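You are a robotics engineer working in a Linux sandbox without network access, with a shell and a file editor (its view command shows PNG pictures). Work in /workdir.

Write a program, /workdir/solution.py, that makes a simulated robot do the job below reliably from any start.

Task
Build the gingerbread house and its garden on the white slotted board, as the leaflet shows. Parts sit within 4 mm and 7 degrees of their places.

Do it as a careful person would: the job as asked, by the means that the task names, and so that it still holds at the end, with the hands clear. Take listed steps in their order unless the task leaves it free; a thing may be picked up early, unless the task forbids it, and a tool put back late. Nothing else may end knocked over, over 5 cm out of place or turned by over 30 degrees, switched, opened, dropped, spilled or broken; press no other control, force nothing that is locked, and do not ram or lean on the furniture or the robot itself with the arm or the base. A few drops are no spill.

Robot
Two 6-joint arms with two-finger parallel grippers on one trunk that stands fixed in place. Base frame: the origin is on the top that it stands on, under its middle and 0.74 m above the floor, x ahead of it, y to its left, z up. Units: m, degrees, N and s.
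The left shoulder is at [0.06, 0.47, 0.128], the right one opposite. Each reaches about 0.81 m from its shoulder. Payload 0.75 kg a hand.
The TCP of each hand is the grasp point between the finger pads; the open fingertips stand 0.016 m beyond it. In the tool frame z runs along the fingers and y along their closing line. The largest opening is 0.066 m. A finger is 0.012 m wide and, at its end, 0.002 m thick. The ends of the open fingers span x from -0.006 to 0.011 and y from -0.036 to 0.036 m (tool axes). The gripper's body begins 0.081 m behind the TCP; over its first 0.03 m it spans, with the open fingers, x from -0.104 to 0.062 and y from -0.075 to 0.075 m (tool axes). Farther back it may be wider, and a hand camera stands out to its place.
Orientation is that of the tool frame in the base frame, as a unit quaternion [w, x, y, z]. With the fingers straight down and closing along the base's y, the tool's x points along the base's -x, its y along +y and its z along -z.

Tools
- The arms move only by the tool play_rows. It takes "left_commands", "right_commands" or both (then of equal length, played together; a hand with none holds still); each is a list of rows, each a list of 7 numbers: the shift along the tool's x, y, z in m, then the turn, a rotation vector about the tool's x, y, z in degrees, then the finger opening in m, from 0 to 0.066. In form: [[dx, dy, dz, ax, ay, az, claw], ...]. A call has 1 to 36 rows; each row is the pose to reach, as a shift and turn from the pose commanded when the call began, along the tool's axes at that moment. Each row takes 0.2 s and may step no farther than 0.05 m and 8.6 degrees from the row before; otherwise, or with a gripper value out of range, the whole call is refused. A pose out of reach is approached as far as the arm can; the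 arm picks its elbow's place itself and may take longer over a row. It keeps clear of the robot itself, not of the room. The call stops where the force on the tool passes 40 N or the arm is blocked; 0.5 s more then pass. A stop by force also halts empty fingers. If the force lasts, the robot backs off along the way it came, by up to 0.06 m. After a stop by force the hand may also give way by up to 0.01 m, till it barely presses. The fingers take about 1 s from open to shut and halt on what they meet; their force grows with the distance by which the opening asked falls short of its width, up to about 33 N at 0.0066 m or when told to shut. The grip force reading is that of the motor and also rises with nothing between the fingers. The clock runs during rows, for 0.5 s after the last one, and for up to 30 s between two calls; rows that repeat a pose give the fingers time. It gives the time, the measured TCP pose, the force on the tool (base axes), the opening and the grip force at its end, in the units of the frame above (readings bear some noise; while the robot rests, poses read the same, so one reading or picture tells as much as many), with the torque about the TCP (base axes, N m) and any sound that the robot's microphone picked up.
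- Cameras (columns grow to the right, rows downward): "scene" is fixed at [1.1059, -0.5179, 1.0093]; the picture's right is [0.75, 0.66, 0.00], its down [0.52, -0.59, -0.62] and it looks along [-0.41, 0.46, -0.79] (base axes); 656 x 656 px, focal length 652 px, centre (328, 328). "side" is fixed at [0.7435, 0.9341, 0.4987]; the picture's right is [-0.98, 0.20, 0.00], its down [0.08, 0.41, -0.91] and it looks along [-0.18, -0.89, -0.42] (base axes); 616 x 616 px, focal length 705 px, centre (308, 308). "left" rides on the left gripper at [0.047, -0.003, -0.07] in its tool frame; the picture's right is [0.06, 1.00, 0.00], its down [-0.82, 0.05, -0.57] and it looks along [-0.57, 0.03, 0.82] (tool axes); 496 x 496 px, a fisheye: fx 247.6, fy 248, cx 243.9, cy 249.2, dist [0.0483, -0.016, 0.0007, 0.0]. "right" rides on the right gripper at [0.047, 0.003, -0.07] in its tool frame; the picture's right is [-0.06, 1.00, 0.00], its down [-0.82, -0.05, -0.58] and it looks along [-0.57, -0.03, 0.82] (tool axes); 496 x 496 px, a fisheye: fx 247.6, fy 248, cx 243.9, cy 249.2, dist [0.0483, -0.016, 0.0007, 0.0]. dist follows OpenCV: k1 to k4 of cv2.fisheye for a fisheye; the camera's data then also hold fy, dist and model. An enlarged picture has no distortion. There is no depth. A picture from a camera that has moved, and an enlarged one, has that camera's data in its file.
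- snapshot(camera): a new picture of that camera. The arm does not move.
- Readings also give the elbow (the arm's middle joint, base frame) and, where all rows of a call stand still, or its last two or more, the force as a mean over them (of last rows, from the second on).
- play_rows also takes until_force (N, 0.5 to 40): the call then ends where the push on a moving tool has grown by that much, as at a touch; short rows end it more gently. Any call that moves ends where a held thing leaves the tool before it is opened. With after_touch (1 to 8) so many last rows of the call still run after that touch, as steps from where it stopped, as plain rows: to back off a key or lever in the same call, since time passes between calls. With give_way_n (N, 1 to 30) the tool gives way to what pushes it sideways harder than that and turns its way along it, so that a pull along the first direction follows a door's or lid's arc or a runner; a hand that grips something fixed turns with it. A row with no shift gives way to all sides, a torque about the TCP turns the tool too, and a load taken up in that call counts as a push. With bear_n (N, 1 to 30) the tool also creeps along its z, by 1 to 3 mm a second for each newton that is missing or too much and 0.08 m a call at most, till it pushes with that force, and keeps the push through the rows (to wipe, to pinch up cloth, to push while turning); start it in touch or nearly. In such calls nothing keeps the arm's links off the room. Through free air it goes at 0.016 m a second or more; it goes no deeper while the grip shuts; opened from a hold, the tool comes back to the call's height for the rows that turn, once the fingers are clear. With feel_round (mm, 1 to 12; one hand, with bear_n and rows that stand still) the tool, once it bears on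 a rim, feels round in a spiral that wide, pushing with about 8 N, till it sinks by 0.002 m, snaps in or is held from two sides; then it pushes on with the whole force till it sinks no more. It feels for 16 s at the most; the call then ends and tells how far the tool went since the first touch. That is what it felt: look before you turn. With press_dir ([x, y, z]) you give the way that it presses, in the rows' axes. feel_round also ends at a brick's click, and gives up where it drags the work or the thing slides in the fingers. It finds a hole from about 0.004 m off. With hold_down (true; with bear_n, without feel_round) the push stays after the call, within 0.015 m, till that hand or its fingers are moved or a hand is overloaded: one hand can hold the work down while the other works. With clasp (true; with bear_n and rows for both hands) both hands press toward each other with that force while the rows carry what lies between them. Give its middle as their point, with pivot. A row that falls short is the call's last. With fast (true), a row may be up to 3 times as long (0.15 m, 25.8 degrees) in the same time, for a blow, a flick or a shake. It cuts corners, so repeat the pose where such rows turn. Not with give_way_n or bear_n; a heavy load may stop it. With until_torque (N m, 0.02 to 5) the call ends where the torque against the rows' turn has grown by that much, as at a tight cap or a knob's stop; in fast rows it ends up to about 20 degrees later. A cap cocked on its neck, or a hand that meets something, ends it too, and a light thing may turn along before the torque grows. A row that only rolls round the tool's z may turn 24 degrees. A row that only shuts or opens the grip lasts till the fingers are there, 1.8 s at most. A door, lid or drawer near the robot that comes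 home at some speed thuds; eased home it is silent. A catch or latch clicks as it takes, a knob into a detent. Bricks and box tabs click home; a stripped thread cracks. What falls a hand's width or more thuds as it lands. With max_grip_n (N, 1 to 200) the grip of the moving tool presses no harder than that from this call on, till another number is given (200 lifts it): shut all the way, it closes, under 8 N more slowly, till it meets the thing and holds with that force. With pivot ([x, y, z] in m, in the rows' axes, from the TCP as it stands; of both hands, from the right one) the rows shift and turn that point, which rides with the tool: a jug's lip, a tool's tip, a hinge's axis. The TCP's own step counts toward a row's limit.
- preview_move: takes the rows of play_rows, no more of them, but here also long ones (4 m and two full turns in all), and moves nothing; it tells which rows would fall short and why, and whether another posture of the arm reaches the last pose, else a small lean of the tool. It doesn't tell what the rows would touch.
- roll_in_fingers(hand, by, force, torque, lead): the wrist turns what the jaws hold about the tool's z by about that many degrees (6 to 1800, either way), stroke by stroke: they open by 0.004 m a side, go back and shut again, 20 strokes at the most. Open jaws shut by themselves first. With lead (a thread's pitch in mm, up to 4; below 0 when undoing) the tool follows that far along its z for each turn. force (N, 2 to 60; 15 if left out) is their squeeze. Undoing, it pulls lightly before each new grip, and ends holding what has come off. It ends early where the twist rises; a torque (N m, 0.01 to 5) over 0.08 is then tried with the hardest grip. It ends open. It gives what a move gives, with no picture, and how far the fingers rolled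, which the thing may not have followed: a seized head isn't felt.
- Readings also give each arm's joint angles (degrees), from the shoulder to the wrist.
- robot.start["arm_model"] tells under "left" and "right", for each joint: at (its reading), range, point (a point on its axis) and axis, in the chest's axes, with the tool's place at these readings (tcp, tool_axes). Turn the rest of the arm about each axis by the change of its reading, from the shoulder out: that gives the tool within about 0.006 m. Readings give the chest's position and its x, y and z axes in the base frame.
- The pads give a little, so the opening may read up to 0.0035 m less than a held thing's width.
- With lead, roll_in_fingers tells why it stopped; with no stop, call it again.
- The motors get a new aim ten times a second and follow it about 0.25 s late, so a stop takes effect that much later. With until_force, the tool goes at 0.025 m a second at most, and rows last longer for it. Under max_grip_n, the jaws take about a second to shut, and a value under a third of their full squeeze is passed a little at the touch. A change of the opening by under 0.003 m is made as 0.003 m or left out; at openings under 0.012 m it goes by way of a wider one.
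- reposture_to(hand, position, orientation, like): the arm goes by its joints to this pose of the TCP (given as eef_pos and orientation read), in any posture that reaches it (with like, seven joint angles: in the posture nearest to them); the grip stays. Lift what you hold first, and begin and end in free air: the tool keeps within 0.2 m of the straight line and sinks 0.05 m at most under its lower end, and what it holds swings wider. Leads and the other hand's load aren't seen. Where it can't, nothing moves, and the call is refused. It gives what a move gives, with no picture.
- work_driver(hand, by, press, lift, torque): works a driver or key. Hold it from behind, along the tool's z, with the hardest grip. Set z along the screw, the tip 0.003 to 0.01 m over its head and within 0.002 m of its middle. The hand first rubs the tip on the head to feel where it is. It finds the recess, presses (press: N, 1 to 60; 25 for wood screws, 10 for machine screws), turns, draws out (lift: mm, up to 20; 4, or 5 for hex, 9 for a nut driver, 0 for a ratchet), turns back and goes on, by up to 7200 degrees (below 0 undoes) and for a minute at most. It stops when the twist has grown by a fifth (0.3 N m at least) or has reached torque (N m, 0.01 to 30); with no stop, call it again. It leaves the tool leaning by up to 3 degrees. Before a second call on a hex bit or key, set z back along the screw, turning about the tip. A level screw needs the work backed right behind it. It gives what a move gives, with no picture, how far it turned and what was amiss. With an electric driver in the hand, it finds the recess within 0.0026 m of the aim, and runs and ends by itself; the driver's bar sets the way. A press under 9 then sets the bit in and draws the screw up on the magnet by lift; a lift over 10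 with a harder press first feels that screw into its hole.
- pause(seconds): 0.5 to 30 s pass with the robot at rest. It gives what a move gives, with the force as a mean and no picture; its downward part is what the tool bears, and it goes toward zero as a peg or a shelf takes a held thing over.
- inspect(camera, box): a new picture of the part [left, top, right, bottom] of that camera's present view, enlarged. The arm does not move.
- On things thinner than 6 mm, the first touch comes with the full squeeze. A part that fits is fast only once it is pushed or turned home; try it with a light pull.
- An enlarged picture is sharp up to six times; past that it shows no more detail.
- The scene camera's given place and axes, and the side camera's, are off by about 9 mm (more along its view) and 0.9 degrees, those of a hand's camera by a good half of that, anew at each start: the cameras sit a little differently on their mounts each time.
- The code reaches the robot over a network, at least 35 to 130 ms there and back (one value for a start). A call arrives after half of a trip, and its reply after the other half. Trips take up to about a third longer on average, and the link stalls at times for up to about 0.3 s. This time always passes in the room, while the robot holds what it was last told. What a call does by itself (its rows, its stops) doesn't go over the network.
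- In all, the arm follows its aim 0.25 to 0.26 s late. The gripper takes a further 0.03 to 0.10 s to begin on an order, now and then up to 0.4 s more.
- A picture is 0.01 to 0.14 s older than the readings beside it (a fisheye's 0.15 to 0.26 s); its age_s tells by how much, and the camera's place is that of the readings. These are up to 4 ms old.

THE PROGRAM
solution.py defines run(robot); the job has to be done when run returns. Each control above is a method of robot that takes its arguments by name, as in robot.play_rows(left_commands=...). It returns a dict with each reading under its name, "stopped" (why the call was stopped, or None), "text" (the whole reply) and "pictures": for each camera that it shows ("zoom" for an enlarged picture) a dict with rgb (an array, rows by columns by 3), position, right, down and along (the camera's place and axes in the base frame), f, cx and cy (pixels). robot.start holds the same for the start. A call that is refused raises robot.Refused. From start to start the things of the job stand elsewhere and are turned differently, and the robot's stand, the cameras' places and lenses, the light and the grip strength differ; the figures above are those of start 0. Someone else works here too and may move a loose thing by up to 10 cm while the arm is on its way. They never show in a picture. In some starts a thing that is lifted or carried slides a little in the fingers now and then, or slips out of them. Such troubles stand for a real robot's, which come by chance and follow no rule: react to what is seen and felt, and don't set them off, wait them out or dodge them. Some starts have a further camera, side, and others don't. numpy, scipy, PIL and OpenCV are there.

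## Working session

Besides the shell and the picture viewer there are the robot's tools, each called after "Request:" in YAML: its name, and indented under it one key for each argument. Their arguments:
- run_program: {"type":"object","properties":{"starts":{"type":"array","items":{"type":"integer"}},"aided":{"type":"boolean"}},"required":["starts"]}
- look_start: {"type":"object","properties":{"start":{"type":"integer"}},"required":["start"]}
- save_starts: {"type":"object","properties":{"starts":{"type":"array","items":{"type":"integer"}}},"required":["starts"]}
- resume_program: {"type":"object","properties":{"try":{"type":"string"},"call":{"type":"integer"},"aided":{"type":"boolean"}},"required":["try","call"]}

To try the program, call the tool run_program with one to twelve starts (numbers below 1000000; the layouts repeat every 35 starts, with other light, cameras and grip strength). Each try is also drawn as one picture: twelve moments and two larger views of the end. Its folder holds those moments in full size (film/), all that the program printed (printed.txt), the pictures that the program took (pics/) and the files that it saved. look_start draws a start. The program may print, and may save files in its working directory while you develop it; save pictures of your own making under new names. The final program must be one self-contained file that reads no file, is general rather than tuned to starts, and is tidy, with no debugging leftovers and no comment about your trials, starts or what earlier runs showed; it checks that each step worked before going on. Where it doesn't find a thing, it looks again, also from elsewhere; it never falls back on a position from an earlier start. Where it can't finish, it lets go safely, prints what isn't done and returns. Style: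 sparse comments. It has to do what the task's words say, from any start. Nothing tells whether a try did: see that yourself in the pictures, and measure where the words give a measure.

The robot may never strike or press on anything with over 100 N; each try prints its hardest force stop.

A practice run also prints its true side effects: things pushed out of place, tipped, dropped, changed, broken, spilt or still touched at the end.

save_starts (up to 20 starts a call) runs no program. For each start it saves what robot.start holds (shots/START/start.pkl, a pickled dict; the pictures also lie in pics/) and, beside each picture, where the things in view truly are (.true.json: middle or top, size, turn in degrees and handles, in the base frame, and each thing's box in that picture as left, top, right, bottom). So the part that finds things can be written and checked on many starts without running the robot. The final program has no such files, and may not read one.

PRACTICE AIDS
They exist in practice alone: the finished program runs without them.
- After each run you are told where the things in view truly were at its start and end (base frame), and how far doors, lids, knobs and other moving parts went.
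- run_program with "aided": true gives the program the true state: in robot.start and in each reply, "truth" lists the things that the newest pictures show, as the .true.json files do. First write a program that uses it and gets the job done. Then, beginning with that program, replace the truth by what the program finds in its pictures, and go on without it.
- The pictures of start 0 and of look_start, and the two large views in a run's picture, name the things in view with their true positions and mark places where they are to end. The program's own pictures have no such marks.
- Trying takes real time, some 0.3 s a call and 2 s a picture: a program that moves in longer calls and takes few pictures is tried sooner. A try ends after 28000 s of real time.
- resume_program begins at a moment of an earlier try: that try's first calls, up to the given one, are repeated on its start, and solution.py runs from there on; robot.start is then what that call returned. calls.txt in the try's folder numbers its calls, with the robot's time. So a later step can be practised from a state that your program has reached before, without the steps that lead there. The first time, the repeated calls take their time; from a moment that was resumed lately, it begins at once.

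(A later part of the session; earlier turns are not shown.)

```bash
cd /workdir && cat src/i_job.py
```

```text
# ---------------------------------------------------------------- the job

class Job(Pusher):
    """Goes through the leaflet's steps. Neither arm reaches the whole board, so the board is slid to each in turn."""

    def __init__(self, robot):
        super().__init__(robot)
        self.built, self.home, self.benches = {}, {}, {}

    def persist(self, action, *args):
        """Carries an action out; after a trouble it takes stock and tries again."""
        trouble = None
        for self.setbacks in range(7):
            try:
                if trouble:
                    self.recover(trouble)
                return action(*args)
            except (Interrupted, self.robot.Refused, np.linalg.LinAlgError) as error:
                trouble = error
                troubled(self, action, trouble)  #D
        raise Failed(trouble)

    def recover(self, trouble):
        if isinstance(trouble, Missing):
            self.lose(trouble.args[0])
        for arm in self.arms.values():
            if arm.held:
                arm.grip(0)
                if arm.width < 3:
                    self.lose(arm.held)
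                    arm.held = None
            self.disengage(arm)
            self.withdraw(arm)
        self.take_stock()
        for arm in self.arms.values():
            if arm.held and isinstance(trouble, Awkward):
                self.stow(arm.held)

    def take_stock(self, closer=()):
        """Finds what has moved, and strikes off the steps whose parts turn up away from their places."""
        self.audit(closer)
        self.hunt(self.lost)
        board = self.named('board')[0]
        for i, part in list(self.built.items()):
            far, turned = astray(part, board.T @ STEPS[i][1])
            if part in self.things and (far > 7 or turned > rad(15)):
                log('UNBUILT', part.kind, far, np.degrees(turned))  #D
                del self.built[i]
                continue
            if part in self.lost:
                self.regain(part)
            part.parent, part.rel = board, STEPS[i][1]

    def bench(self, arm, steps):
        """The nearest place for the board at which this arm can do these steps."""
        board, leaflet = self.named('board')[0], self.named('leaflet')
        x0, y0 = board.T[:2, 3]
        best = (np.inf, None)
        for y in arm.side * np.arange(110, 251, 20):
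            xs = np.arange(max(425, x0 - .45 * abs(y - y0)), 560, 5)
            for x in xs:
                T = at(x, y, 0, 90 * round(yaw_of(board.T) / rad(90)))
                way = np.array([blend(board.T, T, k) for k in np.linspace(.3, 1, 8)])
                if clearance(board.shape, way, leaflet, 20, table=False).min() > 12:
                    break
            things, worst = [Body('board', T)] + leaflet + [Body(k, T @ S) for k, S in STEPS], 0
            for i in steps:
                kind, S = STEPS[i]
                costs = grasps(kind)[2]
                stance = Stance(arm, kind, (T @ S)[None], things[:i + 1 + len(leaflet)], SUNK.get(kind, 14) + 25, costs < 4)
                worst = max(worst, choose(costs, stance)[0])
                if worst == np.inf:
                    break
            best = min(best, (min(worst, 99) - abs(y) / 1000, T), key=lambda b: b[0])
            if worst < 4.2:
                break
        log('bench', arm.name, best[0], tw(best[1]))  #D
        return best[1]

    def berth(self, arm, rack):
        """Where the rack leaves room for the board at this arm's bench."""
        edge = (apply(self.benches[arm], SHAPES['board'].corners)[:, 1] * arm.side).max()
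        dy = arm.side * max(edge + 28 + rack.shape.high[1] - arm.side * rack.T[1, 3], 0)
        x = np.clip(465, rack.T[0, 3] - .4 * abs(dy), rack.T[0, 3] + .2 * abs(dy))
        return at(x, rack.T[1, 3] + dy, 0, np.degrees(yaw_of(rack.T)) * .3)

    def dock(self, arm, bearable=35):
        """Slides the board to this arm's bench. Where no finger can push it the rest of the way, it goes back and comes anew."""
        board, bench = self.named('board')[0], self.benches[arm]
        self.slide(board, bench, 15)
        if miss(board.T, bench) > bearable:
            self.slide(board, shift(.3 * (bench - board.T)[0, 3], -130 * arm.side) @ bench, 30)
            self.slide(board, bench, 15)

    def open_steps(self, steps=range(len(STEPS))):
        return [i for i in steps if i not in self.built]

    def sits(self, part, seat):
        far, turned = astray(part, self.named('board')[0].T @ seat)
        if part.kind == 'ridge' and (far > 4 or abs(part.T[2, 0]) > rad(2)):
            return False
        return far < 3 and turned < rad(6) if part.kind == 'roof' else far < 6 and turned < rad(12)

    def scrutinise(self, arm, part, seat):
        """Looks from two sides at a part that may be in its seat after all."""
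        before, views = part.T, []
        for _ in range(2):
            views += self.peer(arm, part.centre, views, 200)
        part.T, part.cov = self.named('board')[0].T @ seat, spread(1.5, 1.5, 2, 1, 1, 1)
        self.loosen(part)
        fit = self.observe(views + [self.zoom(part.centre, 200)], part)
        if not fit.sound or fit.share(part) < .4:
            part.T = before

    def step(self, arm, steps):
        i = self.open_steps(steps)[0]
        board, (kind, seat) = self.named('board')[0], STEPS[i]
        bearable = 35 if self.setbacks < 3 else 18
        if miss(board.T, self.benches[arm]) > bearable:
            self.dock(arm, bearable)
        self.give_way(arm)
        if arm.held and arm.held.kind != kind:
            self.stow(arm.held)
        parts = [p for p in self.named(kind) if p not in self.built.values()]
        if not parts:
            raise Interrupted('no %s is to be found' % kind)
        goals = (board.T @ seat)[None]
        part = arm.held or min(parts, key=lambda p: (p.parent is not board, parts[1:] and self.plan(arm, p, goals)[0]))
        if not arm.held and astray(part, goals[0])[0] < 12:
            self.scrutinise(arm, part, seat)
        if arm.held or not self.sits(part, seat):
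            self.fetch(arm, part, board, seat[None])
            self.fit_in(arm, board, seat[None])
            if not self.sits(part, seat):
                raise Interrupted('the %s is not in its place' % kind)
        part.parent, part.rel, self.built[i] = board, seat, part
        checkpoint(self, 'step%d' % i)  #D

    def crept(self, allowed):
        """The roofs that lie farther than this from their seats along the ridge, each with its seat."""
        roofs = [(part, STEPS[i][1]) for i, part in self.built.items() if part.kind == 'roof']
        return [(roof, seat) for roof, seat in roofs if abs((inv(seat) @ roof.rel)[0, 3]) > allowed]

    def centre_roof(self, roof, seat):
        """Brings the fingers together round the knob's proper place, which slides the roof along the ridge."""
        board, (tools, _, costs), plans = roof.parent, grasps('roof'), []
        costs = costs + np.where(np.abs(tools[:, 0, 1]) > .95, self.whim(len(costs)), np.inf)
        for arm in self.arms.values():
            stance = Stance(arm, 'roof', (board.T @ seat)[None], self.others(roof) + [Body('roof', board.T @ seat)], 0, costs < np.inf)
            cost, g, j = choose(costs, stance)
            plans.append((cost, arm, inv(board.T) @ stance.poses[j] @ tools[g]))
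        cost, arm, tool = min(plans, key=lambda plan: plan[0])
        log('CENTRE', tw(inv(seat) @ roof.rel), arm.name, cost, tw(inv(seat) @ tool @ DOWN)[3:])  #D
        if cost == np.inf:
            return
        self.give_way(arm)
        self.travel(arm, arm.joints(board.T @ tool @ shift(z=-45)), 44)
        for _ in range(3):
            arm.move(board.T @ tool @ shift(z=-30))
            roof.doubt(2, .5, .3, .3, .3, .5)
            if not self.observe([self.glance(arm)], roof).sound:
                raise Interrupted('the roof is not to be seen')
            log('  creep', tw(inv(seat) @ roof.rel))  #D
            if abs((inv(seat) @ roof.rel)[0, 3]) < 1.5:
                break
            for _ in range(3):
                arm.move(board.T @ tool @ shift(z=-14), board.T @ tool)
                aside = apply(inv(board.T @ tool) @ arm.tool.T, PAD)[1]
                if abs(aside) < .8:
                    break
            arm.grip(22.5)
            log('  centred', tw(inv(board.T @ tool) @ arm.tool.T), arm.width)  #D
            arm.grip(44)
            roof.rel = seat
        arm.move(board.T @ tool @ shift(z=-45))
        self.withdraw(arm)

    def inspect(self, arm, allowed=2.2):
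        """Looks at the work from two sides and from the fixed camera, and centres the roofs if they have crept."""
        board, views = self.named('board')[0], []
        self.give_way(arm)
        for _ in range(2):
            views += self.peer(arm, apply(board.T, (0, -25, 40)), views)
        self.withdraw(arm)
        self.take_stock(views)
        roofs = [part for part in self.built.values() if part.kind == 'roof']
        for roof in roofs:
            roof.cov = spread(4, .5, .3, .3, .3, .5)
        self.observe(views + [self.zoom(apply(board.T @ HOUSE, 90 * UP), 200)], *roofs)
        log('ROOFS', [tw(inv(seat) @ roof.rel)[:3] for roof, seat in self.crept(-1)])  #D
        for roof, seat in self.crept(allowed):
            self.centre_roof(roof, seat)

    def build(self, arm, steps):
        self.persist(self.dock, arm)
        if steps is GARDEN:
            self.lanes = []
            self.persist(self.inspect, arm)
        checkpoint(self, 'bench_' + arm.name)  #D
        for _ in range(2 * len(steps)):
            if not self.open_steps(steps):
                return
            self.persist(self.step, arm, steps)
            if not self.open_steps(steps):
                self.persist(self.inspect, arm)
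        raise Failed('parts do not stay in their places')

    def make_room(self):
        """Chooses a bench for each arm, and slides the racks aside."""
        right, left = self.arms['right'], self.arms['left']
        board, house, garden = [self.named(k)[0] for k in BASES]
        self.benches = {right: self.bench(right, BUILDING), left: self.bench(left, GARDEN)}
        berths = {garden: self.berth(left, garden), house: self.berth(right, house)}
        ways = [(rack, rack.T, T) for rack, T in berths.items()]
        ways += [(board, T, self.benches[right]) for T in (board.T, self.benches[left])]
        self.lanes = [Body(base.kind, blend(start, end, k)) for base, start, end in ways for k in (0, .25, .5, .75, 1)]
        for rack, T in berths.items():
            self.persist(self.slide, rack, T, 22)

    def put_back(self):
        for base in [self.named(k)[0] for k in BASES]:
            turned = wrap(yaw_of(base.T) - yaw_of(self.home[base]))
            self.persist(self.slide, base, self.home[base] @ turn(2, np.clip(turned, -rad(8), rad(8))), 25)
        for arm in self.arms.values():
            self.persist(self.withdraw, arm)

    def work(self):
        if not self.things:  #D
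            self.survey()  #I
            self.home = {b: b.T for b in self.named(*BASES)}  #I
            checkpoint(self, 'survey')  #D
        for _ in range(3):
            if _ or not self.benches:  #D
                self.make_room()  #I
            if self.open_steps(BUILDING):
                self.build(self.arms['right'], BUILDING)
            self.build(self.arms['left'], GARDEN)
            checkpoint(self, 'built')  #D
            self.put_back()
            self.persist(self.inspect, self.arms['left'], 2.6)
            log('DONE', self.open_steps(), [round(float(miss(b.T, self.home[b]))) for b in self.home])  #D
            if not self.open_steps() and not self.crept(3):
                return

    def wind_up(self):
        """Puts down what is held, and leaves the table as orderly as it can."""
        for arm in self.arms.values():
            with contextlib.suppress(Failed):
                if arm.held:
                    self.persist(lambda: arm.held and self.stow(arm.held))
                self.persist(self.withdraw, arm)
        with contextlib.suppress(Failed):
            if self.home:
                self.put_back()

    def report(self):
        undone = [STEPS[i][0] for i in self.open_steps()] + ['centring a roof' for _ in self.crept(4)]
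        undone += ['putting the %s back' % b.kind for b, T in self.home.items() if apart(b.T, T)[0] > 45 or apart(b.T, T)[1] > rad(27)]
        print('Not done: ' + ', '.join(undone) if undone else 'The house and its garden are built.')


def run(robot):
    job = Job(robot)
    try:
        job.work()
    except (Failed, Interrupted) as reason:
        print('Stopped because %s.' % reason)
        job.wind_up()
    job.report()
```

```bash
cd /workdir && cat src/h_push.py src/f_world.py
```

```text
# ---------------------------------------------------------------- sliding the board and the racks

def slid(base, contacts, strokes, steps=10):
    """The poses that a base goes through while each of these points on it is pushed along its stroke."""
    reach = .55 * np.sqrt(4 * np.prod(base.shape.high[:2]))
    centre, yaw, poses = np.tile(base.T[:2, 3], (len(contacts), 1)), np.full(len(contacts), yaw_of(base.T)), []
    for k in range(steps):
        r, d = contacts + strokes * (k + .5) / steps - centre - strokes / steps / 2, strokes / steps
        v = (reach ** 2 * d + r * np.sum(r * d, 1)[:, None]) / (reach ** 2 + np.sum(r * r, 1))[:, None]
        centre, yaw = centre + v, yaw + (r[:, 0] * v[:, 1] - r[:, 1] * v[:, 0]) / reach ** 2
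        poses.append(turn(2, yaw))
        poses[-1][:, :2, 3] = centre
    return np.stack(poses, 1)


def miss(poses, goal):
    turned = wrap(np.arctan2(poses[..., 1, 0], poses[..., 0, 0]) - yaw_of(goal))
    return np.hypot(norm(poses[..., :2, 3] - goal[:2, 3], axis=-1), 150 * turned)


@functools.lru_cache(None)
def nudges(top):
    """Poses of the shut hand that touch a side face of this height, which stands at x = 0 facing -x, and their costs.

    A finger whose shank bears on the upper edge is firm: it can push aslant, where a fingertip would slip.
    """
    tips = np.vstack([finger.edges[:, :3] for finger in FINGERS])
    rows = []
    for forward, aside, roll in itertools.product((-25, -12, 0, 14, 30, 45), (-45, -32, -17, 0, 17, 32, 45), (0, 90, 180, 270)):
        T = turn(0, rad(aside)) @ turn(1, rad(-forward)) @ turn(2, rad(roll)) @ DOWN
        T = shift(z=top / 2 - 1 - apply(T, tips)[:, 2].min()) @ T
        low = apply(T, tips)
        if forward > -20 or roll == 180:
            rows.append((shift(-low[low[:, 2] < top, 0].max(), -apply(T, PAD)[1]) @ T,
                         (min(forward - 5, 35) / 22) ** 2 + (aside / 30) ** 2, forward < (20 if roll % 180 else 5)))
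    return [np.array(column) for column in zip(*rows)]


class Pusher(Hands):
    """Slides the bases over the table with a fingertip."""

    def strokes(self, base, goal, widest):
        """Straight pushes that bring the base near the goal, best first: cost, contact frame on the base, stroke."""
        half, rows = base.shape.high, []
        far = norm(goal[:2, 3] - base.T[:2, 3])
        for k, along, slant, length in itertools.product(range(4), np.linspace(-.7, .7, 15), range(-widest, widest + 1, 3), (.85, 1, 1.15)):
            frame = turn(2, k * np.pi / 2) @ shift(-half[k % 2], along * half[1 - k % 2])
            stroke = (base.T @ frame @ turn(2, rad(slant)))[:2, 0] * max(far, 15) * length
            if stroke @ (goal[:2, 3] - base.T[:2, 3]) > 0:
                rows.append((abs(slant) / 10, frame, stroke))
        costs, frames, strokes = map(np.array, zip(*rows))
        poses = slid(base, (base.T @ frames)[:, :2, 3], strokes)
        costs = costs + miss(poses[:, -1], goal)
        fixed, chosen = self.named('leaflet', *[k for k in BASES if k != base.kind]), []

        def gap(T):
            return min(clearance(base.shape, T, fixed, 8, table=False))

        need = min(gap(base.T[None]) - 3, 4)
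        for i in np.argsort(costs)[:600]:
            if costs[i] < miss(base.T, goal) - 3 and all(norm(frames[i, :2, 3] - c[1][:2, 3]) > 5 for c in chosen) and gap(poses[i]) > need:
                chosen.append((costs[i], frames[i], strokes[i]))
                if len(chosen) == 9:
                    break
        return chosen

    def plan_push(self, base, goal):
        tools, costs, firm = nudges(base.shape.high[2])
        riders = self.riders(base)
        if base.kind == 'board' and any(b.kind == 'roof' for b in riders):
            # The fingers' narrow edges make the board judder more than a finger's back, and judder shifts the roofs.
            costs = costs + 4 * (np.abs(tools[:, 1, 1]) > np.abs(tools[:, 1, 0]))
        bases = [b for b in self.named(*BASES) if b is not base]
        best = (np.inf,)
        options = [(*s, costs + np.where(firm == (widest > 3), 0, np.inf)) for widest in (24, 3) for s in self.strokes(base, goal, widest)]
        for cost, frame, stroke, costs in options:
            for arm in self.arms.values():
                T = base.T @ frame @ shift(-2) @ tools
                ways = [T @ shift(z=-55)] + [shift(*stroke * k) @ T for k in (0, .35, .7, 1)] + [shift(*stroke, 45) @ T]
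                q = arm.joints(np.stack(ways, 1))
                total = cost / 5 + costs + self.whim(len(costs)) + strain(q).max(1) + 20 * (np.ptp(q[..., 5], axis=1) > 3)
                order = np.argsort(total)[:40]
                order = order[total[order] < best[0]]
                if not len(order):
                    continue
                near = room(arm, q[order, :2].reshape(-1, 6), [b for b in riders if b is not base], 0, 12, table=False).reshape(-1, 2).min(1)
                rest = room(arm, q[order].reshape(-1, 6), self.others(*riders, *bases), 0, 12, table=False).reshape(-1, 6).min(1)
                squeeze = room(arm, q[order, :2].reshape(-1, 6), bases, 0, 12, table=False).reshape(-1, 2).min(1)
                free = np.minimum(near, rest)
                total = total[order] + np.where((free < 3) | (squeeze < -2.5), np.inf, ((12 - free) / 5) ** 2 + ((12 - squeeze) / 5) ** 2)
                if total.min() < best[0]:
                    i = total.argmin()
                    best = total[i], arm, frame, tools[order[i]], stroke, max(1 + squeeze[i] / 2, 2)
        return best

    def push(self, base, arm, frame, tool, stroke, standoff):
        def start(gap):
            return base.T @ frame @ shift(-gap) @ tool

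        self.give_way(arm)
        self.travel(arm, arm.joints(start(standoff) @ shift(z=-55)), 0)
        for gap in standoff + np.array([0, 4, -2]):
            arm.move(start(gap) @ shift(z=-35))
            if not self.observe([self.glance(arm)]).sound:
                raise Interrupted('the %s is not to be seen' % base.kind)
            T = start(gap)
            arm.move(T @ shift(z=-20), T @ shift(z=-15), pace=7)
            arm.move(T, pace=5, touching=True)
            log('  at edge', gap, arm.tool.T[:3, 3] - T[:3, 3], arm.reply[arm.name + '_wrist_force'])  #D
            if apply(arm.tool.T, PAD)[2] < apply(T, PAD)[2] + 4:
                break
        else:
            arm.move(T @ shift(z=-35))
            raise Interrupted('the fingertip does not get down beside the %s' % base.kind)
        T, way = start(0), np.r_[unit(stroke), 0]
        try:
            arm.move(T, pace=4, touching=True, force=4 * way)
            arm.move(shift(*stroke) @ T, pace=9, touching=True, force=8 * way)
            log('  pushed', stroke, arm.tool.T[:3, 3] - T[:3, 3], arm.reply[arm.name + '_wrist_force'])  #D
        finally:
            gone = (apply(arm.tool.T, PAD) - apply(T, PAD))[:2]
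            base.T = slid(base, (base.T @ frame)[None, :2, 3], gone[None])[0, -1]
            base.doubt(5, 5, 0, 0, 0, 2.5)
            arm.relax()
            T = shift(*-4 * way) @ arm.tool.T
            arm.move(T, shift(z=20) @ T, shift(z=45) @ T @ shift(z=-10))
            for _ in range(2):
                fit = self.observe([self.glance(arm), self.overview()], base)
                if fit.sound and fit.share(*self.riders(base)) > .55:
                    break
                base.doubt(20, 20, 0, 0, 0, 8)

    def passing(self, base, start, end):
        """The loose parts on the table, each with its clearances from the base on the way between these poses."""
        way = np.array([blend(start, end, k) for k in np.linspace(0, 1, 16)])
        return [(part, clearance(base.shape, way, [part], 30, table=False)) for part in self.things
                if part.parent is None and part.kind not in BASES + ('leaflet',)]

    def stow(self, part):
        """Puts a part on its rack, or else on the table, where it is out of the way and can be taken anew."""
        garden = [kind for kind, _ in STEPS].index(part.kind) in GARDEN
        rack = self.named('garden rack' if garden else 'house rack')[0]
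        arm = next((a for a in self.arms.values() if a.held is part), self.arms['left' if garden else 'right'])
        self.give_way(arm)
        if part.kind in TAB:
            seats = np.array(self.seats(rack, part.kind))
            if not len(seats):
                raise Interrupted('there is no room for the %s on its rack' % part.kind)
            self.fetch(arm, part, rack, seats)
            return self.fit_in(arm, rack, seats)
        if not garden:
            seats = np.array([at(x, y, RACK_TOP, a) for x in range(20, 121, 10) for y in range(-120, 121, 10) for a in range(0, 180, 30)])
            free = clearance(part.shape, rack.T @ seats, self.others(part, rack), 25, table=False)
            overhang = (np.abs(apply(seats, part.shape.corners)[..., :2]) - rack.shape.high[:2]).max((1, 2))
            merit = np.where(free > 5, free - .3 * np.maximum(overhang, 0), -np.inf)
            seats = seats[np.argsort(-merit)[:min(120, np.isfinite(merit).sum()):3]]
            if len(seats) and (arm.held or self.plan(arm, part, rack.T @ seats)[0] < 15):
                self.fetch(arm, part, rack, seats)
                return self.lay(arm, rack, seats)
        if arm.held:
            return self.lay(arm, self.table, self.resting_places(arm, part))
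        self.set_aside(arm, part, self.detour(arm, part))

    def slide(self, base, goal, within):
        """Clears the way and pushes the base to the goal."""
        for _ in range(7):
            if miss(base.T, goal) < within:
                return
            far = norm(goal[:2, 3] - base.T[:2, 3])
            ahead = [part for part, free in self.passing(base, base.T, goal)
                     if free.min() < min(14, free[0] - 4) or free.min() < 4 and not part.shape.ball]
            for part in dict.fromkeys([arm.held for arm in self.arms.values() if arm.held] + ahead):
                self.stow(part)
            for count in range(int(far / 220) + 1, int(far / 60) + 2):
                cost, *push = self.plan_push(base, blend(base.T, goal, 1 / count))
                if cost < 12:
                    break
            log('PUSH', base.kind, tw(base.T), 'to', tw(goal), cost, push and (push[0].name, push[1][:2, 3], tw(push[2] @ DOWN)[3:], push[3]))  #D
            if cost == np.inf:
                return
            start = base.T
            self.push(base, *push)
            stirred = [part for part, free in self.passing(base, start, base.T) if free.min() < 4]
            stirred += [part for part in self.named(*LOLLIPOPS) if part.parent is base and part.T[2, 2] < .9]
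            for part in stirred:
                self.lose(part)
            self.hunt(stirred)


# ---------------------------------------------------------------- the table and what is on it

class World:
    """Keeps track of all things, and moves the arms among them."""

    def __init__(self, robot):
        self.robot, self.things, self.lost, self.table = robot, [], [], Body('table', np.eye(4))
        self.rng, self.setbacks, self.lanes = np.random.default_rng(0), 0, []
        self.arms = {name: Arm(robot, name) for name in ('right', 'left')}
        self.scene = Body('camera', camera_pose(robot.start['pictures']['scene']))
        self.scene.doubt(6, 6, 9, .7, .7, .7)
        self.whole = View(robot.start['pictures']['scene'], self.scene)

    def named(self, *kinds):
        return [b for b in self.things if b.kind in kinds]

    def others(self, *bodies):
        return [b for b in self.things if b not in bodies]

    def whim(self, count):
        """Random costs that lead to other plans after a setback."""
        return self.rng.random(count) * min(self.setbacks, 3)

    def shade(self):
        return [b for arm in self.arms.values() for b in arm.fingers + arm.palm[1:] + arm.links]

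    def overview(self):
        picture = self.robot.snapshot(camera='scene')['pictures']['scene']
        return View(picture, self.scene, [body.frozen() for body in self.shade()])

    def glance(self, arm):
        return arm.view(self.shade())

    def zoom(self, point, size):
        side = self.whole.size.min()
        half = np.clip(size * self.whole.f[0] / norm(point - self.scene.T[:3, 3]), side / 6, side - 2) / 2
        u = np.clip(self.whole.project(point), half + 1, self.whole.size - half - 1)
        corners = [int(v) for v in (*(u - int(half)), *(u + int(half)))]
        picture = self.robot.inspect(camera='scene', box=corners)['pictures']['zoom']
        return View(picture, self.scene, [body.frozen() for body in self.shade()])

    def riders(self, body):
        return [b for b in self.things if body in b.line()]

    def track(self, fit):
        """Follows the bases that the fixed camera shows a little away from their places; tells if there were any."""
        views, moved = [v for v in fit.views if v.camera is self.scene], False
        for base in self.named(*BASES) if views else ():
            group = self.riders(base)
            share = fit.share(*group, views=views)
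            if fit.seen(*group, views=views) > 80 and share < .56:
                trial = Fit(views, group, {base: spread(18, 18, 0, 0, 0, 4)}, self.things).search().refine()
                log('  track', base.kind, share, trial.share(*group), tw(inv(trial.start[0]) @ base.T))  #D
                if trial.share(*group) > max(share + .15, .5):
                    base.cov, moved = trial.covariance(base) + spread(1, 1, 0, 0, 0, .3), True
                else:
                    trial.undo()
        return moved

    def observe(self, views, *subjects, again=False):
        """Fits the arms, the bases and the subjects to these pictures, searching more widely for what fits badly."""
        arms = [a for a in self.arms.values() if any(v.camera is a.camera for v in views) or a.held in subjects]
        tools = {a.tool: a.uncertainty() for a in arms}
        steady = {body: body.cov + spread(.3, .3, 0, 0, 0, .06) for body in self.named(*BASES)}
        own = {body: steady.get(body, body.cov + spread(.2, .2, .2, .2, .2, .2)) for body in subjects}
        if any(v.camera is self.scene for v in views):
            steady[self.scene] = self.scene.cov + spread(.2, .2, .2, .005, .005, .005)
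        shown = [b for b in self.things if b.kind != 'leaflet' and (b in subjects or b.parent not in tools)]
        fixed = [b for b in shown if not set(b.line()) & set(subjects)]

        @functools.lru_cache(None)
        def fitted(wider, looser):
            free = {**steady, **{b: cov * wider for b, cov in tools.items()}, **{b: cov * looser for b, cov in own.items()}}
            fit = Fit(views, shown, free, self.things)
            fit.search([b for b in free if b not in subjects], fixed)
            for body in subjects:
                fit.search([body], self.riders(body))
                if body.shape.ball:
                    fit.aim(body, .25 * looser ** .3)
            fit.refine().undo()
            return fit

        def widen(merit, enough, toll):
            tried = {}
            for factor in (1, 5, 20):
                tried[factor] = merit(factor) - toll * len(tried)
                if merit(factor) > enough:
                    break
            return max(tried, key=tried.get)

        def ground(fit):
            return fit.agreement(*fixed if fit.seen(*fixed) > 60 else shown)

        if not again and self.track(fitted(1, 1)):
            return self.observe(views, *subjects, again=True)
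        wider = widen(lambda k: ground(fitted(k, 1)), .55, .05) if tools else 1
        looser = widen(lambda k: min([fitted(wider, k).agreement(*self.riders(b)) for b in subjects] + [1]), .52, .12)
        fit = fitted(wider, looser)
        fit.set(fit.x)
        fit.sound = min(fit.share(*shown), ground(fit)) > .42
        log('  observe', ''.join('h' if v.camera is not self.scene else 's' for v in views), 'share %.2f' % fit.share(*fit.shown), int(fit.seen(*shown)), *['ground', ground(fit), 'wider', wider, looser, fitted.cache_info().currsize] * (fitted.cache_info().currsize > 1),  #D
            *['| %s %.2f/%d %s' % (b.kind, fit.agreement(b), fit.seen(b), tw(inv(r) @ b.rel)) for b, r in zip(fit.free, fit.start) if b in subjects or apart(r, b.rel)[0] > 2],  #D
            'rec', record(self, views, fit))  #D
        if not fit.sound:
            fit.undo()
            return fit
        for body, rel in zip(fit.free, fit.start):
            if body in subjects and fit.share(*self.riders(body)) < .3:
                body.rel = rel
            else:
                body.cov = fit.covariance(body)
        for arm in arms:
            arm.error_cov *= wider
            arm.learn(arm.tool.cov)
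        return fit

    def tell_sides(self, chimney, views):
        """Turns the chimney's model by a quarter if its notch shows on the other sides."""
        support = []
        for _ in range(2):
            fit = Fit(views, [chimney], {chimney: spread(1, 1, 1, 2, 2, 2)}, self.things, spacing=1.5).refine()
            fit.undo()
            support.append(fit.count([chimney])[2])
            chimney.rel = chimney.rel @ turn(2, np.pi / 2)
        chimney.rel = chimney.rel @ turn(2, np.pi / 2 if support[1] > support[0] else np.pi)
        log('  sides', support)  #D

    def travel(self, arm, goal, opening=None):
        """Brings the arm to a posture by a free way."""
        opening = arm.opening if opening is None else opening
        way = route(arm, goal, self.others(arm.held), arm.width if arm.held else max(opening, arm.width))
        arm.follow(arm.timed(way, 26. if arm.held else 34.), opening)
        if not arm.in_step and room(arm, arm.q[None], self.others(arm.held), arm.width, 20, arm.held)[0] > 12:
            arm.resync()

    def disengage(self, arm):
        """Draws the hand straight out of a tight spot, upward if it holds something."""
        heights = (0, 25, 50, 85)
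        poses = np.array([shift(z=h) @ arm.tool.T if arm.held else arm.tool.T @ shift(z=-.6 * h) for h in heights])
        q = arm.joints(poses)
        free = np.where(np.isfinite(strain(q, rad(4))), room(arm, q, self.others(arm.held), arm.width, 6, arm.held), -9)
        if free.argmax():
            arm.relax()
            arm.move(poses[free.argmax()])

    def withdraw(self, arm):
        rest = rad([35 * arm.side, -12, 100, 0, 85, 0])
        if np.abs(arm.q - rest).max() > rad(5):
            self.travel(arm, rest)

    def give_way(self, arm):
        self.withdraw(self.arms['right' if arm.side > 0 else 'left'])

    def peer(self, arm, point, earlier=(), distance=300):
        """A picture of this point from the hand, from another side than the earlier pictures."""
        tool = np.array([turn(2, a) @ turn(1, t) @ DOWN for a in rad(np.arange(0, 360, 20)) for t in rad([-35, -20, -5, 10, 25])] * 2)
        camera = tool @ arm.camera.rel
        sight = camera[:, :3, :3] @ [0, -.4, .917]
        eye = point - sight * np.repeat([distance, 1.25 * distance], len(tool) // 2)[:, None]
        tool[:, :3, 3] = eye - camera[:, :3, 3]
        q = arm.joints(tool)
        cost = strain(q) + .3 * norm(q - arm.q, axis=1) + 3 * (1 + sight[:, 2])
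        for view in earlier:
            cost += 8 * np.maximum(unit(eye - point) @ unit(view.camera.T[:3, 3] - point) - .7, 0)
        for i in np.argsort(cost)[:np.isfinite(cost).sum()]:
            if room(arm, q[i:i + 1], self.others(arm.held), 66, 40, arm.held)[0] > 35:
                self.travel(arm, q[i], None if arm.held else 66)
                view = self.glance(arm)
                return [view.freeze()] if self.observe([view]).sound else []
        return []

    def nearest(self, point):
        return min(self.arms.values(), key=lambda arm: norm(arm.base[:2, 3] - point[:2]))

    def locate(self, base, group, views):
        """Looks all over the table for a base and what stands on it, and tells whether it was found."""
        known, best = self.others(*group), (.45, base.T)
        for T, _ in propose(base.kind, views, known, 3):
            for a in (0, np.pi)[:1 + (base.kind == 'board')]:
                base.T = T @ turn(2, a)
                fit = Fit(views, group, {base: spread(6, 6, 8, 1, 1, 2)}, known + group).search().refine()
                best = max(best, (fit.share(*group), shift(*base.T[:2, 3]) @ turn(2, yaw_of(base.T))), key=lambda b: b[0])
        base.T = best[1]
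        base.doubt(8, 8, 0, 0, 0, 2)
        log('base', base.kind, best[0], tw(base.T))  #D
        return best[0] > .45

    def find_base(self, kind, views):
        base = Body(kind, np.eye(4))
        group = [base] + [Body(k, S, base) for k, S in RACK_SEATS.get(kind, ()) if k in TAB]
        if not self.named(kind) and self.locate(base, group, views):
            self.things += group

    def seats(self, base, kind):
        """The free places on a base that take this kind."""
        places = [S for k, S in RACK_SEATS.get(base.kind, STEPS) if k == kind or base.kind != 'board' and {k, kind} <= {*LOLLIPOPS}]
        return [S for S in places if all(apart(base.T @ S, b.T)[0] > 9 for b in self.things if b.parent is base)]

    def lodge(self, part):
        """Rests the part on the table if it lies about that low, or lets it ride on a base if that alone bears it."""
        part.attach(None)
        lowest = apply(part.T, part.shape.corners)[:, 2].min()
        for base in self.named(*BASES):
            if np.all(np.abs(apply(inv(base.T), part.centre)[:2]) < base.shape.high[:2] - 5) and lowest > 2.8:
                part.attach(base)
        if part.shape.ball:
            lowest = apply(part.T, part.shape.ball[0])[2] - BALL
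        if part.parent is None and lowest < 4:
            part.T = shift(z=-lowest) @ part.T

    def loosen(self, part):
        """Allows for how a part at rest may lean in its slot or have stirred."""
        if part.kind in TAB and part.T[2, 2] > .9:
            part.doubt(.7, .6, .4, 4, .7, .7, frame=part.T @ shift(z=5))
        else:
            middle = part.shape.ball[0] if part.shape.ball else part.shape.centre
            part.doubt(2, 2, .7, 3, 3, 4, frame=shift(*apply(part.T, middle)))

    def find(self, kind, views):
        def judged(T, known):
            part = Body(kind, T)
            self.loosen(part)
            if known:
                Fit(views, [part], {part: part.cov}, self.things + [part]).search().refine()
            for _ in range(2 - known):
                fit = Fit(views, [part], {part: spread(2, 2, 2, 4, 4, 4)}, self.things + [part]).refine()
            part.cov = fit.covariance(part)
            quality, aloft = colour_match(part, views, self.things), gaps(part.shape, part.T[None], self.things)[0]
            log('   ', kind, fit.share(part), quality, fit.seen(part), part.centre, np.degrees(np.arccos(part.T[2, 2] * .99999)), aloft, level=2)  #D
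            doubts = .1 * max(aloft - 4, 0) + .3 * (sum(fit.seen(part, views=[v]) > 5 for v in views) < 2)
            return fit.count([part])[1] / (fit.seen(part) + 15) + min(quality, .5) - doubts, part

        homes = [base.T @ S for base in self.named(*BASES) for S in self.seats(base, kind)]
        merit, part = max([judged(T, True) for T in homes + [b.T for b in self.lost if b.kind == kind]], key=lambda m: m[0])
        if merit < 1.1:
            merit, part = max([(merit, part)] + [judged(T, False) for T, _ in propose(kind, views, self.things)], key=lambda m: m[0])
        log('find', kind, merit, tw(part.T), np.degrees(np.arccos(part.T[2, 2] * .99999)))  #D
        if merit > .75:
            found = min([b for b in self.lost if b.kind == kind], key=lambda b: norm(b.centre - part.centre))
            found.T, found.cov = part.T, part.cov
            self.regain(found)

    def seek(self, point, parts, tries):
        """Looks for these lost parts near a point, from more and more sides."""
        arm, views = self.nearest(point), []
        for k in range(tries):
            kinds = [b.kind for b in parts if b in self.lost]
            if not kinds:
                break
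            aside = 110 * (k > 1) * np.array([np.cos(2.4 * k), np.sin(2.4 * k), 0])
            views += self.peer(arm, point * [1, 1, 0] + aside, views)
            if k:
                near = views + [self.zoom(point, 430)]
                for kind in kinds:
                    self.find(kind, near)
                log('  seek', point, [b.kind for b in self.lost], 'rec', record(self, near))  #D
        if views:
            self.withdraw(arm)

    def hunt(self, parts):
        """Seeks lost parts where they were last, where the fixed camera shows their colour, and round each base."""
        parts, visited = list(parts), []

        def visit(point, wanted):
            if all(norm((point - p)[:2]) > 60 for p in visited):
                visited.append(point)
                self.seek(point, wanted, 2)

        for part in parts:
            if part in self.lost:
                visit(part.centre, [b for b in parts if norm(b.centre - part.centre) < 250])
        for part in parts:
            for T, quality in propose(part.kind, [self.overview()], self.things) if part in self.lost else ():
                log('  glimpse', part.kind, quality, apply(T, part.shape.centre))  #D
                if part in self.lost and quality > .15:
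                    visit(apply(T, part.shape.centre), [part])
        for part in parts:
            self.seek(part.centre, [part], 5)
        for base in self.named(*BASES):
            visit(base.centre, parts)

    def lose(self, part):
        if part in self.things:
            part.attach(None)
            self.things.remove(part)
            self.lost.append(part)

    def regain(self, part):
        self.lost.remove(part)
        self.things.append(part)
        self.lodge(part)

    def audit(self, closer=()):
        """Looks the table over, and takes what is not in its place as lost."""
        views = [self.overview()]
        fit = self.observe(views)
        for base in self.named(*BASES):
            if fit.share(*self.riders(base)) < .55:
                base.doubt(20, 20, 0, 0, 0, 4)
                if self.observe(views, base).share(*self.riders(base)) < .5:
                    self.locate(base, self.riders(base), views)
        views += [*closer] + [self.zoom(b.centre + 15 * UP, 2.7 * b.shape.radius) for b in self.named(*BASES)]
        fit = self.observe(views)
        for part in fit.shown:
            held = any(arm.held is part for arm in self.arms.values())
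            if part.kind not in BASES and not held and fit.seen(part) > 15 and fit.agreement(part) < .35:
                rel = part.rel
                self.loosen(part)
                share = self.observe(views, part).share(part)
                log('  audit', part.kind, fit.agreement(part), fit.seen(part), share, colour_match(part, views, self.others(part)))  #D
                if share < .5 or apart(rel, part.rel)[0] > 6:
                    part.rel = rel
                    if fit.share(part) < .35 and colour_match(part, views, self.others(part)) < .15:
                        self.lose(part)

    def survey(self):
        """Clears the view, and finds the board, the racks, the leaflet and the loose parts."""
        for arm in self.arms.values():
            arm.resync()
            arm.follow(arm.timed([arm.q, np.r_[rad(35 * arm.side), arm.q[1:]]], 34.))
            self.withdraw(arm)
            for waist in (0, 20, 50, None):
                if arm.calibrate():
                    break
                if waist is None:
                    raise Failed('the fingertips are not to be seen')
                self.travel(arm, np.r_[rad(waist * arm.side), arm.q[1:]])
        views, given = [self.overview()], self.scene.T
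        for kind in BASES[::-1]:
            self.find_base(kind, views)
        self.observe(views)
        self.find_base('leaflet', views)
        for kind, arm in itertools.product(BASES, self.arms.values()):
            if not self.named(kind):
                self.find_base(kind, [self.overview()] + self.peer(arm, np.array([500, 200 * arm.side, 0]), distance=400))
                self.withdraw(arm)
        if len(self.named(*BASES)) < 3:
            raise Failed('the board or a rack is not to be found')
        views += [self.zoom(b.centre + 15 * UP, 2.5 * b.shape.radius) for b in self.named(*BASES)]
        self.scene.doubt(2, 2, 2, .1, .1, .1)
        for body in self.named(*BASES):
            body.doubt(2, 2, 0, 0, 0, .5)
        self.observe(views)
        # The pictures leave a shift and turn of everything over the table open; the camera's given pose settles it.
        weights = 1 / np.r_[5, 5, 8, rad([.5, .5, .5])]
        x, y, yaw = -np.linalg.lstsq(adjoint(inv(given))[:, [0, 1, 5]] * weights[:, None], to_twist(inv(given) @ self.scene.T) * weights, rcond=None)[0]
        for body in self.named(*BASES, 'leaflet') + [self.scene]:
            body.T = shift(x, y) @ turn(2, yaw) @ body.T
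        self.lost = [Body(kind, self.named('house rack')[0].T @ shift(30)) for kind in ('roof', 'roof', 'chimney')]
        self.lost += [Body(kind, self.named('garden rack')[0].T) for kind in LOLLIPOPS]
        self.hunt(self.lost)
```

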